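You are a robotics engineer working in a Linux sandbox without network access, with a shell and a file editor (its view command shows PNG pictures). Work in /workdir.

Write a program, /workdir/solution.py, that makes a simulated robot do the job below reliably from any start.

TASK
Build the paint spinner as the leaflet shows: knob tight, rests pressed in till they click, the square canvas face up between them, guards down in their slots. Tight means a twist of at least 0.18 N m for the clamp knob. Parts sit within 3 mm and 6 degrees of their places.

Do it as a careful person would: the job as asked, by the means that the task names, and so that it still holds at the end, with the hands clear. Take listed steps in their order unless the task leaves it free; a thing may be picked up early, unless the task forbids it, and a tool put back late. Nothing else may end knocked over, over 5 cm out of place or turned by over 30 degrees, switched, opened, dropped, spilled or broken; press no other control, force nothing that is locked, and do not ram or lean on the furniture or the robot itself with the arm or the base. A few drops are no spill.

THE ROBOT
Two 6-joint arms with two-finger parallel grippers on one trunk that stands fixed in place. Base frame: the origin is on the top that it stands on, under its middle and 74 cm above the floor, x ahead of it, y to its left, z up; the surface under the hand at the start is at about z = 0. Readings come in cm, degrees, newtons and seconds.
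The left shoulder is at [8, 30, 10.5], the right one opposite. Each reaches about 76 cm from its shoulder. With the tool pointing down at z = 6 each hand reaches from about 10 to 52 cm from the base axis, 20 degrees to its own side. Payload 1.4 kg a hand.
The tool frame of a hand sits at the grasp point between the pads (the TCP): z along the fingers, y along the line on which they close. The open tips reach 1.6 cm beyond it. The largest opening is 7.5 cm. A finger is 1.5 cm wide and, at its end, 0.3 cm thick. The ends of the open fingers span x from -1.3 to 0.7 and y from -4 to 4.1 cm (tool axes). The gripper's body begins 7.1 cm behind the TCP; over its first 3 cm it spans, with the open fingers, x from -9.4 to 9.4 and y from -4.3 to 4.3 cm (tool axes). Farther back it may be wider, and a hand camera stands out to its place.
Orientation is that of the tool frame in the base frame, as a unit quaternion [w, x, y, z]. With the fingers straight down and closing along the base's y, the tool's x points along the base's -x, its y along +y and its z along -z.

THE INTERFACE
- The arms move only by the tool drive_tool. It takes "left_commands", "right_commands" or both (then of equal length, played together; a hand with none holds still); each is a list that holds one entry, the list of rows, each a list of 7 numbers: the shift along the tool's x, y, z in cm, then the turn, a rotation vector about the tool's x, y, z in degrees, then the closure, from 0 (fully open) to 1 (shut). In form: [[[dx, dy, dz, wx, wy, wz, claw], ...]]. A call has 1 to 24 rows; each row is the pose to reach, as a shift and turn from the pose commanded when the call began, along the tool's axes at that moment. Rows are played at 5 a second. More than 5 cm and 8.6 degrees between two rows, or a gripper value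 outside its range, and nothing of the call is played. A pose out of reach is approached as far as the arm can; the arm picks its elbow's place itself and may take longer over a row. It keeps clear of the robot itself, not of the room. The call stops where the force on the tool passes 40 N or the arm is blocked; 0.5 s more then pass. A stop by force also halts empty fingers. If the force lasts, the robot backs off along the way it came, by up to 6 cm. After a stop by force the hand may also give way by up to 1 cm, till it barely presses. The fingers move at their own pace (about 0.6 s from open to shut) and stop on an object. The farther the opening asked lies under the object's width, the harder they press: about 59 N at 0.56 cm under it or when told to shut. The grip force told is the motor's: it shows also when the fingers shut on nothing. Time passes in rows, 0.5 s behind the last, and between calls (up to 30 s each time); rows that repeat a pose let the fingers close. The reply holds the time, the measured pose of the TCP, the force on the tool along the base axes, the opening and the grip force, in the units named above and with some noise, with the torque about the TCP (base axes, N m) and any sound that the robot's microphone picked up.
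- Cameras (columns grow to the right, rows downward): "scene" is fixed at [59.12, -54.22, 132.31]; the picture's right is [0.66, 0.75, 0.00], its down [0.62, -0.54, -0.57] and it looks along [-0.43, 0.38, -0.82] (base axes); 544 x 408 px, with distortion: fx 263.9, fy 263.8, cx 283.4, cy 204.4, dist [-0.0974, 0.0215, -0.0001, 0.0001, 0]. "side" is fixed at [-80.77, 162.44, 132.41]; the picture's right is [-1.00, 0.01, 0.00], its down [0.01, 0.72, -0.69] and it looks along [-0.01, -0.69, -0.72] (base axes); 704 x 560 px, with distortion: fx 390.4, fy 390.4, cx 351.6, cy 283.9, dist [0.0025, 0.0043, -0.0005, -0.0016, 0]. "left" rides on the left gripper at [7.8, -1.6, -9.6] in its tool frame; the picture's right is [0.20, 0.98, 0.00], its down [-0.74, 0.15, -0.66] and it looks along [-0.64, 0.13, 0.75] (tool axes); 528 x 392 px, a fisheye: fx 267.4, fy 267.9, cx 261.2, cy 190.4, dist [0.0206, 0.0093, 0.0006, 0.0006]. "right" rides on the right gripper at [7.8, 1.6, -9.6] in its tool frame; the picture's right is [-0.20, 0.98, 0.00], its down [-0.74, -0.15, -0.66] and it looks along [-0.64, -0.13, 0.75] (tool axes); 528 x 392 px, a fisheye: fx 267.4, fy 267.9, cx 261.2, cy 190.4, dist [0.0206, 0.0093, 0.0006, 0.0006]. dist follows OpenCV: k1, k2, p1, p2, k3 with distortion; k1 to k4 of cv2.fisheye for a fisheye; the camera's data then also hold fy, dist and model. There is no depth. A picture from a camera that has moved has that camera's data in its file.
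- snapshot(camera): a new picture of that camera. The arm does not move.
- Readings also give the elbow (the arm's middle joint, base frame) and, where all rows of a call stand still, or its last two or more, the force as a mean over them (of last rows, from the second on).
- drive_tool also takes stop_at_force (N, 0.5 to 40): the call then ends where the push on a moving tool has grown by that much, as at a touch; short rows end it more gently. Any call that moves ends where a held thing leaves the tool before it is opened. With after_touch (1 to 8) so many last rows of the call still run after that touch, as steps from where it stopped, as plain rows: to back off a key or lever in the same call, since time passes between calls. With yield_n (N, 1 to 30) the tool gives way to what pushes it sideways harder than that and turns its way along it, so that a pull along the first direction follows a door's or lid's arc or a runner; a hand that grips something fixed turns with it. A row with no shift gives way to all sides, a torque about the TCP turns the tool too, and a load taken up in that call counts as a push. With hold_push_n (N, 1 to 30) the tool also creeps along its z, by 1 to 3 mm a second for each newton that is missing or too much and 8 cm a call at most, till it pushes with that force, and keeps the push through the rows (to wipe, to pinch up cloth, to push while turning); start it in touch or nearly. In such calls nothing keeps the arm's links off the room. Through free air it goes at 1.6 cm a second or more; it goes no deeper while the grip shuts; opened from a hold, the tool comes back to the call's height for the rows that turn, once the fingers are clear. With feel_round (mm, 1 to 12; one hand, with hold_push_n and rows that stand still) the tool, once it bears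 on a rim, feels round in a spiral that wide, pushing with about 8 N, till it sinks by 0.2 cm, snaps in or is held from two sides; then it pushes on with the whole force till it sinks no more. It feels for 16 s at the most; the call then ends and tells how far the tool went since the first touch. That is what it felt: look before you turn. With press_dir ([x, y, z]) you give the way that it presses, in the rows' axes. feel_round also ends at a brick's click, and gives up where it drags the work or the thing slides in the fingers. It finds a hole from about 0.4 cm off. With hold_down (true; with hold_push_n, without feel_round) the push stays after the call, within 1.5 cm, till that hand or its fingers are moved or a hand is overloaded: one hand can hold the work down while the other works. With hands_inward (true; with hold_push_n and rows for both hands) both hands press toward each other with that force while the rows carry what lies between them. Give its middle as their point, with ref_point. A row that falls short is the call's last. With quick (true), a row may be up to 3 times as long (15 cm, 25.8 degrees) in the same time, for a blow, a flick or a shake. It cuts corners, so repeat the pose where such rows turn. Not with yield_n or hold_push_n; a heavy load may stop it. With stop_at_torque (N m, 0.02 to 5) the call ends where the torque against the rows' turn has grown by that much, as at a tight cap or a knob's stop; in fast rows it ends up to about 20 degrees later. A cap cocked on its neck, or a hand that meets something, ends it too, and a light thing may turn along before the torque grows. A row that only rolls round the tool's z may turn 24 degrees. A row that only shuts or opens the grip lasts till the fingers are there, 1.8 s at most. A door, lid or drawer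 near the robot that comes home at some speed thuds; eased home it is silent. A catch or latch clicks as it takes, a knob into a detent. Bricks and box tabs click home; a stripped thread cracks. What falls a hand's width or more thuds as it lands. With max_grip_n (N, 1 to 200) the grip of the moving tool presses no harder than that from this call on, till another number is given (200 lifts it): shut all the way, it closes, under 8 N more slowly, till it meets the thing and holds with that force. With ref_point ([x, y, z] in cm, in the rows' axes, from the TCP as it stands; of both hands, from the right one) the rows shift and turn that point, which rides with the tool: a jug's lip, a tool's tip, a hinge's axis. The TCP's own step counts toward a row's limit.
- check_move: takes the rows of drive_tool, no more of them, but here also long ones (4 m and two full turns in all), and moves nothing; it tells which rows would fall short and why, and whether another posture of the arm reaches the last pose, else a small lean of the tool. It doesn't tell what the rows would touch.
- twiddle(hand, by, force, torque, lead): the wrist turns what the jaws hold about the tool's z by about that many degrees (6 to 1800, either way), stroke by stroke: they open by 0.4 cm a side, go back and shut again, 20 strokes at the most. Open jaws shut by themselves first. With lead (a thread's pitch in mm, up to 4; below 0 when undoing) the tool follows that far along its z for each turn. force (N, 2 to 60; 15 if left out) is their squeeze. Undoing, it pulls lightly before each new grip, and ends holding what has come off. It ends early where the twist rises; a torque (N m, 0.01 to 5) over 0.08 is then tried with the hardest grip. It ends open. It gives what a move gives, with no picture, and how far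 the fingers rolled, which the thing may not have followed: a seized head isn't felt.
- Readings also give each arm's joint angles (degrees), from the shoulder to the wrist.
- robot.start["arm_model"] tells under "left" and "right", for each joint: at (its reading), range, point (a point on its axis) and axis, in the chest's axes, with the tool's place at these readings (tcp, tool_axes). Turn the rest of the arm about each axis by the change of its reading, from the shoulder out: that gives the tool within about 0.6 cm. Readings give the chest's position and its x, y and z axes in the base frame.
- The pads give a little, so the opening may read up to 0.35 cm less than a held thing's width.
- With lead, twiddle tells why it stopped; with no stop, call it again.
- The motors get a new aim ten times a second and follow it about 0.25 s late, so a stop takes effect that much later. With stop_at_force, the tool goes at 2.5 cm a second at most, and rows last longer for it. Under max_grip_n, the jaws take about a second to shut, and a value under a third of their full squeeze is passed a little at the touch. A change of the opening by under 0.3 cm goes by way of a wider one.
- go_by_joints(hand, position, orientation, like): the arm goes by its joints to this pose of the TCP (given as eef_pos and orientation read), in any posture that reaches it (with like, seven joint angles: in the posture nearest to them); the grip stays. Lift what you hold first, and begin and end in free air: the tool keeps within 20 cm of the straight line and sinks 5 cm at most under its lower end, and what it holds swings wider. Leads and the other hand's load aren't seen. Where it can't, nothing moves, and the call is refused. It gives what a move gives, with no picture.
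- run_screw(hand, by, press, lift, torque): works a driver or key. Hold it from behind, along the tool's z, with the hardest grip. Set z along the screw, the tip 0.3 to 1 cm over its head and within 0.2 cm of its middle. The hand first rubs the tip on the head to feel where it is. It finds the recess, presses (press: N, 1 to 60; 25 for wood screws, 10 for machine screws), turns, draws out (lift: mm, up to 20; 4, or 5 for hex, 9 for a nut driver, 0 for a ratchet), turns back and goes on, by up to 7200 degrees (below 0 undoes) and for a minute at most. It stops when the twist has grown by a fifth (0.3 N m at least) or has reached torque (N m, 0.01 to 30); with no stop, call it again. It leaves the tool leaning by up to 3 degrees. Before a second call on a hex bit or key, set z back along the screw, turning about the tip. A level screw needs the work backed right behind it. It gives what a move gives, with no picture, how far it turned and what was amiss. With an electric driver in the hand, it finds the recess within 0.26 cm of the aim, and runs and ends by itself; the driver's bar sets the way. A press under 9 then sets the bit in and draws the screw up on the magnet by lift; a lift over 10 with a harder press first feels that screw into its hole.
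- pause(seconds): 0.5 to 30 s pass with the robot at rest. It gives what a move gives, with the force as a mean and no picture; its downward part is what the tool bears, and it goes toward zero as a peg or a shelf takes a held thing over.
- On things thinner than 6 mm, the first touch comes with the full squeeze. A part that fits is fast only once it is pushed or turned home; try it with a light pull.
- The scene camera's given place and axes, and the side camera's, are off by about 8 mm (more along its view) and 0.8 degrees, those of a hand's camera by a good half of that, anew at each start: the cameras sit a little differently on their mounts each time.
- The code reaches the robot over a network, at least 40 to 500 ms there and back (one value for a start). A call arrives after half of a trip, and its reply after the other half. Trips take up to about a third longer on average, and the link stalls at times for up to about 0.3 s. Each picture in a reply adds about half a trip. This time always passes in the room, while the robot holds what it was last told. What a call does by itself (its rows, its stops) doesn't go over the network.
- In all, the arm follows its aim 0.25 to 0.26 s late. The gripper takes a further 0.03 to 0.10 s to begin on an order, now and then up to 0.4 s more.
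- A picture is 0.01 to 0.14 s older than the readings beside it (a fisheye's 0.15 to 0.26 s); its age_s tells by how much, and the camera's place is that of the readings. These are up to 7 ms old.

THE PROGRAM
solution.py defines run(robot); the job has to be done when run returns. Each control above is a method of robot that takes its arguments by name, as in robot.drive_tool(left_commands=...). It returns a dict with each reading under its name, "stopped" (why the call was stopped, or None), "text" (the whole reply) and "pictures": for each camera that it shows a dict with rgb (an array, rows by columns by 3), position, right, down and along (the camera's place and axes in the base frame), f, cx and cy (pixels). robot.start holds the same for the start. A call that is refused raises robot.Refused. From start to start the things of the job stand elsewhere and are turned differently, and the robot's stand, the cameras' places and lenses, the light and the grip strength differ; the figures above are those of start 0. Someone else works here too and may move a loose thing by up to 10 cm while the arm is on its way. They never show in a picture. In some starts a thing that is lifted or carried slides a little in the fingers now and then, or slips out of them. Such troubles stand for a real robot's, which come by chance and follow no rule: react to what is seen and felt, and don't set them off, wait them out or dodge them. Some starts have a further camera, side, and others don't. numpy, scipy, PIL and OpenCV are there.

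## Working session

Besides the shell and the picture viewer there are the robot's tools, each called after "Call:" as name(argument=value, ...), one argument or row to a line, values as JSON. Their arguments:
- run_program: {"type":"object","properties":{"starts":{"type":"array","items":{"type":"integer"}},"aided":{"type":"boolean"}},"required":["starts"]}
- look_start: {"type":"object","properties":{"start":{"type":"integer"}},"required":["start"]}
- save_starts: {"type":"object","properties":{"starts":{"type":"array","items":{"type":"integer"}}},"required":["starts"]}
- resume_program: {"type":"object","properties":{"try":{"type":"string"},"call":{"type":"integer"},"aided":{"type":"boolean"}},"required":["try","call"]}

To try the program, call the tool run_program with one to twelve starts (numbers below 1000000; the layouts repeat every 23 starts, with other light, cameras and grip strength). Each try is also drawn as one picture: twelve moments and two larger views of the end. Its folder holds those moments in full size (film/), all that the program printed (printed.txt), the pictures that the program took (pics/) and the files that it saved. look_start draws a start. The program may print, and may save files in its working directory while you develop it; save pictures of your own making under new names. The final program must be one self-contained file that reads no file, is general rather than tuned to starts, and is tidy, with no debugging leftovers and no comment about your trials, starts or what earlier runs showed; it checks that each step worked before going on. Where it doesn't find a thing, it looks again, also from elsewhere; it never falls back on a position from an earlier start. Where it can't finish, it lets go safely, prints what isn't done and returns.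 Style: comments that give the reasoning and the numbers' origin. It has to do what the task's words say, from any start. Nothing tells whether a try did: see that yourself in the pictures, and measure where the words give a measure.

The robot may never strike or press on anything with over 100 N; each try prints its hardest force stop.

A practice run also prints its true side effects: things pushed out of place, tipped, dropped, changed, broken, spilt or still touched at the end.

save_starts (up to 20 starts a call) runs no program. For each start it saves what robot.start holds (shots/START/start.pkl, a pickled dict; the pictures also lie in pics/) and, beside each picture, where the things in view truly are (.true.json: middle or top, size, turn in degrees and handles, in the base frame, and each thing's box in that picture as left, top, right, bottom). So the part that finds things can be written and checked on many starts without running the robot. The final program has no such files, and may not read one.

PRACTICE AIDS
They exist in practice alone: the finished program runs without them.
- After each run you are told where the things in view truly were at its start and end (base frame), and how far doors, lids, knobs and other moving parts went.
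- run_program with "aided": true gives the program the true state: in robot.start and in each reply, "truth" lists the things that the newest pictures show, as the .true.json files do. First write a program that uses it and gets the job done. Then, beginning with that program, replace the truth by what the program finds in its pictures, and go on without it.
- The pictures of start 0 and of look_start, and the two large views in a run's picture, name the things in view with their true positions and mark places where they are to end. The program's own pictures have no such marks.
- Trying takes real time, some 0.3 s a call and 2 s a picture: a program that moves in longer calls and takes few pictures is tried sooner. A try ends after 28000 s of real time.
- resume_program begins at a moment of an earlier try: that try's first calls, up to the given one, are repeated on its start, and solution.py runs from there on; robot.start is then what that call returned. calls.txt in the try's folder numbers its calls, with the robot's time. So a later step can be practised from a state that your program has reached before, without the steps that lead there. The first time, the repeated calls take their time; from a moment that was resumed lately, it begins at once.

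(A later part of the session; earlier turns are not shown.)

```bash
cd /workdir; wc dev/src/*.py; cat dev/src/20_arm.py
```

```text
   235   1247   8787 dev/src/10_geom.py
   377   2505  20774 dev/src/20_arm.py
   276   1840  14643 dev/src/30_view.py
   313   2574  18686 dev/src/40_parts.py
   423   2740  23472 dev/src/50_bench.py
   479   3446  27697 dev/src/60_hands.py
   548   3453  30300 dev/src/70_build.py
  2651  17805 144359 total
# ------------------------------------------------------------------ an arm

# What is wrong with an arm's readings, as one vector: six joint offsets, a shift of each
# link (the first moves the whole arm) and the shift and turn of the camera on its mount.
# The spreads follow the task's figures: 2 to 6 degrees at the hand, 4 mm at the camera.
OFFSETS, LINK_ERRORS, MOUNT_ERROR = slice(0, 6), slice(6, 24), slice(24, 30)
ERROR_SPREAD = np.r_[0.4, 0.4, 0.6, 3, 2.5, 3, 0.9, 0.9, 0.25, [0.12] * 15, 0.45, 0.3, 0.45, [0.3] * 3]
# How far each joint trails its command by friction, in the direction that it last went.
FRICTION = np.array([0.1, 0.18, 0.15, 0.42, 0.45, 0.45])
# How far each joint gives way, in degrees to the N m, from its readings while the hand pushes.
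GIVE = np.array([0.25, 0.26, 0.25, 2.1, 2.1, 2.1])
FULL_OPEN = 7.5
NO_LOAD = np.zeros((0, 4))
# The scene camera's mast stands on a round foot between the shoulders and leans back.
MAST = [Solid(shift(5 * UP), [5.5, 5.5, 5], True),
        Solid.spanning([-3.5, -3.5, 0], [3.5, 3.5, 90], shift(5 * UP) @ turn(1, -18))]


def camera_mount(hand):
    """The hand camera in the tool frame, as the task gives it (right, down, along)."""
    s = SIDE[hand]
    pose = shift([7.82, -1.62 * s, -9.6])
    axes = [[0.2029 * s, -0.7388, -0.6427], [0.9792, 0.153 * s, 0.1332 * s], [0, -0.6564, 0.7544]]
    pose[:3, :3] = Rotation.from_matrix(axes).as_matrix()
    return pose


class Arm:
    """Moves one arm by true poses: its readings are corrected by `errors`."""

    def __init__(self, robot, hand, solids):
        self.robot, self.hand, self.solids = robot, hand, solids
        self.other, self.parked, self.coarse, self.caution = None, None, [None], 0.0
        self.errors = np.zeros(len(ERROR_SPREAD))
        self.colour_cast = np.zeros(2)
        self.foot = LINKS[0] * [1, 0, 0] + [0, SHOULDER_Y * SIDE[hand], 0]
        self.load = NO_LOAD
        self.is_busy = self.heard_click = False
        self.opening = FULL_OPEN
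        self.take_readings(robot.start)
        self.read_mount = inverse(chain(hand, self.q)[-1]) @ pose_of_picture(robot.start["pictures"][hand])
        self.forget_command()

    # Readings and model

    def take_readings(self, reply):
        self.reply = reply
        a, s = reply[self.hand + "_joint angles"], -SIDE[self.hand]
        rough = np.array([s * a[0], a[1], a[3], a[4], s * (a[5] - 90), s * a[6]])
        # The angles come rounded to 0.1 degree; the finer position makes up for that.
        tip = np.array(reply[self.hand + "_eef_pos"])
        self.q = solve(lambda q: np.r_[(q - rough) / 0.03, (chain(self.hand, q)[-1][:3, 3] - tip) / 0.01],
                       rough, 1)[0]
        self.width = reply[self.hand + "_grip_width"]
        self.force = np.array(reply.get(self.hand + "_mean force", reply[self.hand + "_wrist_force"]))
        self.torque = np.array(reply[self.hand + "_wrist_torque"])
        self.heard_click |= "snap" in reply["text"] or "click" in reply["text"]

    def frames(self, q, errors=None):
        e = self.errors if errors is None else errors
        return chain(self.hand, q + e[OFFSETS] + sag(q), e[LINK_ERRORS].reshape(6, 3))

    def tool(self, q=None):
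        return self.frames(self.q if q is None else q)[-1]

    def mount(self, errors=None):
        return camera_mount(self.hand) @ twist((self.errors if errors is None else errors)[MOUNT_ERROR])

    def joints_for(self, pose):
        """The readings at which the tool truly has this pose."""
        back = shift(-self.errors[LINK_ERRORS][:3])
        wanted = joints_of(self.hand, back @ pose)
        q = wanted - self.errors[OFFSETS] - sag(wanted)
        return q + wanted - joints_of(self.hand, back @ self.tool(q))

    @property
    def down(self):
        """Straight down, in the axes of the next call's rows."""
        return (-chain(self.hand, self.command)[-1][2, :3]).tolist()

    def jacobian(self, q, point=(0, 0, 0)):
        """How a point of the tool moves, in cm for a degree of each joint."""
        here = place(self.tool(q), np.array(point))
        return (place(self.tool(q + 0.01 * np.eye(6)), np.array(point)) - here).T / 0.01

    # Keeping clear

    def balls(self, q, opening=None, load=None, as_read=False):
        """Centres and radii of balls that cover upper arm and forearm (12), the fifth joint's motor,
< truncated lines 159-180 >
...middle = centres.reshape(-1, 3).mean(0)
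        extent = norm(centres - middle).max() + 10
        kept_off = [(solid, margin) for solids, margin in ((self.other.trunk(other_q), 2.7), (MAST, 1.8))
                    for solid in solids if solid.distance(middle) < extent] + [(solid, 2.2) for solid in self.trunk(q)]
        return np.min([(solid.distance(centres) - radii).min(-1) - margin for solid, margin in kept_off], 0) - self.caution

    def clearance(self, q, opening=None, load=None, ignore=(), other_q=None):
        """The least distance to the room, the parts and the robot, with the other arm at `other_q` or where it is."""
        is_in_reach, q = room_in_joints(q) > 0.7, np.nan_to_num(q)
        other_q = self.other.q if other_q is None else other_q
        centres, radii = self.balls(q, opening, load)
        gaps = self.leeway(q, opening, other_q)
        middle = centres[..., 12:, :].reshape(-1, 3).mean(0)
        extent = (norm(centres - middle) + radii)[centres[..., 2] - radii < 20].max(initial=0)
        for name, solid in self.solids.items():
            is_near = solid.half.max() > 15 or solid.distance(middle) < extent + 5
            if is_near and not name.startswith(tuple(ignore)):
                gaps = np.minimum(gaps, (solid.distance(centres) - radii).min(-1))
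        if "other arm" not in ignore:
            gaps = np.minimum(gaps, self.other.gap_to(centres, radii, other_q))
        # With the wrist over the shoulder's axis, the robot may swing the whole arm round.
        wrist = place(turn(2, -q[..., 0]), chain(self.hand, q)[5][..., None, :3, 3] - self.foot)
        return np.where(is_in_reach & (wrist[..., 0, 0] > 10), gaps, -99)

    def gap_to(self, centres, radii, q=None):
        """The distance from this arm, taken as fewer and larger balls, to the other arm's balls."""
        q = self.q if q is None else q
        if self.coarse[0] is not q:
            own, sizes = self.balls(q)
            kept = []
            for i in np.argsort(-sizes):
                if np.all(norm(own[i] - own[kept]) + sizes[i] > np.maximum(sizes[kept], 1.0) + 0.5):
                    kept.append(i)
            self.coarse = q, own[kept], np.maximum(sizes[kept], 1.0) + 0.5
        _, own, sizes = self.coarse
        gaps = cdist(centres.reshape(-1, 3), own) - sizes
        return (gaps.min(1).reshape(centres.shape[:-1]) - radii).min(-1)

    def hides(self, eye, points):
        """Whether this arm is in the way between the other hand's camera and each point."""
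        centres, radii = self.balls(self.q, self.width, NO_LOAD)
        offsets = centres - eye
        ahead, away = unit(points - eye) @ np.swapaxes(offsets, -1, -2), norm(offsets)[..., None, :]
        along = np.clip(ahead, 0, norm(points - eye)[..., None] - 0.3)
        return (away ** 2 - 2 * along * ahead + along ** 2 < (radii + 0.3) ** 2).any(-1) & (away.min(-1) > 3)

    def find_way(self, goal, opening, margin, attempts=70):
        """Corners of a free way in joint space, from two trees grown toward each other, or None.
        Close to either end the way may be as near to things as that end is."""
        ends = np.array([self.aim, goal])
        end_tips = self.tool(ends)[:, :3, 3]
        end_gaps = np.array([self.clearance(np.clip(self.aim, Q_MIN + 1, Q_MAX - 1)) - 0.4,
                             self.clearance(goal, opening) - 0.15])

        def free(a, b):
            q = np.clip(np.linspace(a, b, int(np.abs(b - a).max() / 2.5) + 3), Q_MIN + 1, Q_MAX - 1)
            away = norm(self.tool(q)[:, None, :3, 3] - end_tips)
            gaps = self.clearance(q)
            if opening is not None:
                gaps = np.where(away[:, 0] < away[:, 1], gaps, self.clearance(q, opening))
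            return np.all(gaps >= np.minimum(margin, (end_gaps + 0.2 * away).min(1)))

        rng = np.random.default_rng(attempts)
        trees = [[[ends[0]]], [[ends[1]]]]
        if free(*ends):
            return list(ends)
        for attempt in range(attempts):
            via = ends[0] + rng.uniform(-0.1, 1.1) * (ends[1] - ends[0])
            via += rng.normal([0, -8, -4, -10, 0, 0], np.array([5, 8, 8, 12, 10, 15]) * (1 + attempt % 100 / 20))
            if attempt % 4 == 3:
                via = ends[attempt // 4 % 2] + rng.normal([0, -2, -3, -2, 0, 0], 4)
            via = np.clip(via, Q_MIN + 2, Q_MAX - 2)
            found = []
            for tree in trees:
                nearest = min(tree, key=lambda branch: norm(branch[-1] - via))
                for branch in [tree[0]] + [nearest] * (nearest is not tree[0]):
                    if free(branch[-1], via):
                        tree.append(branch + [via])
                        found.append(branch)
                        break
            if len(found) == 2:
                return found[0] + [via] + found[1][::-1]
        return None

    # Moving

    def send(self, commands, openings=None, **options):
        """Plays joint commands as rows. Returns whether a stop that `options` ask for ended them."""
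        openings = np.broadcast_to(self.opening if openings is None else openings, len(commands))
        path = np.vstack([self.command, np.clip(commands, Q_MIN + 0.1, Q_MAX - 0.1)])
        counts = np.ceil(self.rows_needed(path, 4.7, 8.2) / (3 if "quick" in options else 1) + 1e-9).astype(int)
        commands = np.vstack([np.linspace(a, b, count + 1)[1:] for a, b, count in zip(path, path[1:], counts)])
        openings = np.repeat(openings, counts)
        # Twenty rows of 8 degrees stay under the half turn that a rotation vector can hold.
        for first in range(0, len(commands), 20):
            part = commands[first:first + 20]
            stopped = self.drive(**self.rows(part, openings[first:first + 20]), **options)
            if stopped:
                if "left the tool" in stopped:
                    raise Lost(stopped)
                if not options.keys() & {"stop_at_force", "stop_at_torque", "feel_round"}:
                    raise Trouble(stopped)
                return True
            if "out of reach" in self.reply["text"]:
                self.forget_command()
                if "would meet" in self.reply["text"]:
                    self.back_off()
                    raise OutOfReach(f"the {self.hand} arm would meet the robot")
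                # A command that only lies a little beyond a joint's stop does no harm.
                if np.abs(commands[-1] - self.q).max() > 6:
                    raise OutOfReach(f"the {self.hand} arm falls short of a pose")
        if "hold_push_n" in options:
            self.forget_command(-self.force)
        return False

    def drive(self, **arguments):
        """One call of drive_tool. Returns why it was stopped, which sets the commands of both arms to their readings."""
        reply = self.robot.drive_tool(**arguments)
        for arm in (self, self.other):
            arm.take_readings(reply)
            if reply["stopped"]:
                arm.forget_command()
        return reply["stopped"]

    def back_off(self):
        """At the limit that the robot keeps to itself it refuses most moves, so the hand steps right away from it."""
        q = self.joints_for(shift(unit(grid([-1, 0, 1], [-1, 0, 1], [0.3, 1]))) @ self.tool())
        step = q[(self.leeway(np.nan_to_num(q), None, self.other.q) + 0.5 * self.clearance(q)).argmax()] - self.q
        self.drive(**self.rows(self.command + np.outer([1, 1], np.nan_to_num(step)), [self.opening] * 2))
        self.forget_command()

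    def rows(self, commands, openings):
        """Joint commands as an argument for drive_tool. The last one becomes the present command."""
        poses = inverse(chain(self.hand, self.command)[-1]) @ chain(self.hand, commands)[-1]
        claws = np.clip(1 - np.array(openings) / FULL_OPEN, 0, 1)
        self.command, self.opening = commands[-1], float(openings[-1])
        return {self.hand + "_commands": [[[*untwist(pose).tolist(), float(claw)] for pose, claw in zip(poses, claws)]]}

    def rows_needed(self, path, step, angle):
        """For each leg of a path, how many rows of `step` cm and `angle` degrees it is long."""
        poses = chain(self.hand, path)[-1]
        moves = inverse(poses[:-1]) @ poses[1:]
        angles = np.degrees(Rotation.from_matrix(moves[:, :3, :3]).magnitude())
        return np.maximum(norm(moves[:, :3, 3]) / step, angles / angle)

    def forget_command(self, push=0 * UP):
        """Where the robot has changed the command by itself, it is known only from the readings and the hand's push."""
        self.aim, self.last_way = self.q, np.zeros(6)
        self.command = self.q + self.pushing(push)

    def accept_position(self):
        """In free air only friction parts the command from the readings, so later moves can start from those."""
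        self.aim, self.command = self.q, self.q + FRICTION * self.last_way

    def pushing(self, force):
        """What to add to the joints' commands for the fingertips to push with this force."""
        return GIVE * np.degrees(force @ self.jacobian(self.aim, UP)) / 100

    def follow(self, path, rest=0, openings=None, **options):
        """Goes through joint angles, leading each joint by its friction so that it keeps up."""
        if np.isnan(path).any():
            raise OutOfReach(f"a move leaves the {self.hand} arm's reach")
        commands = []
        for q in path:
            self.last_way = np.clip(self.last_way + (q - self.aim) / 0.08, -1, 1)
            self.aim = q
            commands.append(q + FRICTION * self.last_way)
        return self.send(np.array(commands + commands[-1:] * rest), openings, **options)

    def paced(self, path, step):
        """Rows along a finely sampled path, at most `step` cm or 7 degrees each, eased at both ends."""
        rows = np.maximum(self.rows_needed(path, step, min(6.8, 4 * step)), np.abs(np.diff(path, axis=0)).max(1) / 10)
        done = np.r_[0, np.cumsum(rows + 1e-9)]
        pace = np.r_[0.35, 0.7, np.ones(max(0, int(np.ceil(done[-1] - 2)))), 0.65, 0.3]
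        at = np.cumsum(pace) / pace.sum() * done[-1]
        return np.stack([np.interp(at, done, joint) for joint in path.T], -1)

    def travel(self, goal, opening=None, rest=0, then=(), requests=2):
        """Goes to joint angles by a free way. The other arm is asked to fold up if it is near
        them or near the postures to follow, or if no roomy way works at once."""
        if np.isnan(goal).any():
            raise OutOfReach(f"a pose is out of the {self.hand} arm's reach")
        if self.other.gap_to(*self.balls(np.array([goal, *then]))).min() < 3:
            self.other.park(requests - 1)
        for margin, attempts in ((2.5, 60), (2.5, 70), (1.2, 150), (0.4, 400)):
            self.accept_position()
            way = self.find_way(goal, opening, margin, attempts)
            try:
                if way:
                    return self.pass_along(way, opening, rest)
            except OutOfReach:
                self.caution += 0.4
            self.other.park(requests - 1)
        raise OutOfReach(f"there is no free way for the {self.hand} arm")

    def pass_along(self, way, opening, rest):
        """Slower with a load, so that it keeps its seat. The fingers go to their new opening where they have most room."""
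        rows = self.paced(np.vstack([np.linspace(a, b, 30) for a, b in zip(way, way[1:])]), 2.8 if len(self.load) else 4.0)
        if opening is not None:
            room = self.clearance(rows, tuple(np.linspace(self.width, opening, 5).round(1))).clip(max=2)
            room = ndimage.minimum_filter1d(room, 4, origin=-2)
            opening = np.where(np.arange(len(rows) + rest) < room.argmax(), self.opening, opening)
        self.follow(rows, rest, opening)
        self.accept_position()

    def park(self, requests=1):
        """Folds the arm up, unless it holds something."""
        if requests >= 0 and not self.is_busy and not len(self.load) and np.abs(self.aim - self.parked).max() > 3:
            self.travel(self.parked, requests=requests)

    def straight(self, pose, step=1.0, rest=0, opening=None, **options):
        """Takes the tool to a pose along a line."""
        start = self.tool(self.aim)
        path = self.joints_for(np.array([between(start, pose, s) for s in np.linspace(0, 1, 13)]))
        if room_in_joints(path).min() < -3:
            raise OutOfReach(f"a straight move leaves the {self.hand} arm's reach")
        return self.follow(self.paced(path, step), rest, opening, **options)

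    def settle(self, pose, point):
        """Brings a point of the tool over where it would be at `pose`, going by the readings.
        The three big joints stick and jump by a millimetre, so the wrist does the last 4 mm."""
        for _ in range(3):
            miss = place(pose, point) - place(self.tool(), point)
            if norm(miss[:2]) < 0.1 and abs(miss[2]) < 0.3:
                break
            jac, step = self.jacobian(self.q, point), np.zeros(6)
            if norm(miss[:2]) > 0.4 or abs(miss[2]) > 0.3:
                step[:3] = np.linalg.solve(jac[:, :3], miss)
            else:
                use = jac[:2, 3:5]
                step[3:5] = np.linalg.solve(use.T @ use + 0.004 * np.eye(2), use.T @ miss[:2])
                step[np.abs(step) * norm(jac[:2].T) < 0.03] = 0
            self.accept_position()
            self.follow(np.linspace(self.q, self.q + step, 4)[1:], 2)
        self.accept_position()

    def ease(self):
        """Takes the push off the hand, so that it does not jump when the fingers open."""
        self.aim, self.last_way = self.q, np.zeros(6)
        self.follow([self.q], 1)

    def retreat(self, distance, rise=0.0):
        """Draws the hand back along its fingers, and upward, as far as reach and room allow."""
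        shares = np.linspace(0, 1, 9)[:, None] * UP
        tools = shift(rise * shares) @ self.tool(self.aim) @ shift(-distance * shares)
        gaps = self.clearance(self.joints_for(tools), self.opening)
        gaps -= min(gaps[0], 0.3)
        last = np.flatnonzero((gaps >= 0) & (np.minimum.accumulate(gaps) > -0.6))[-1]
        if last:
            self.straight(tools[last], 0.8, 2)
        self.accept_position()

    def grip(self, opening, force=200):
        self.send(np.array([self.command] * 2), opening, max_grip_n=force)
        return self.width

    def look(self):
        """A picture from this hand. It is 0.2 s old, about the age of the last readings, so its
        joint angles are taken as the mean of those and the ones that come with it."""
        picture = self.robot.snapshot(camera=self.hand)["pictures"][self.hand]
        q = joints_of(self.hand, pose_of_picture(picture) @ inverse(self.read_mount))
        return self.view_of(picture, (q + self.q) / 2 if np.abs(q - self.q).max() < 0.5 else q)

    def view_of(self, picture, q):
        return View(picture, self, q)
```

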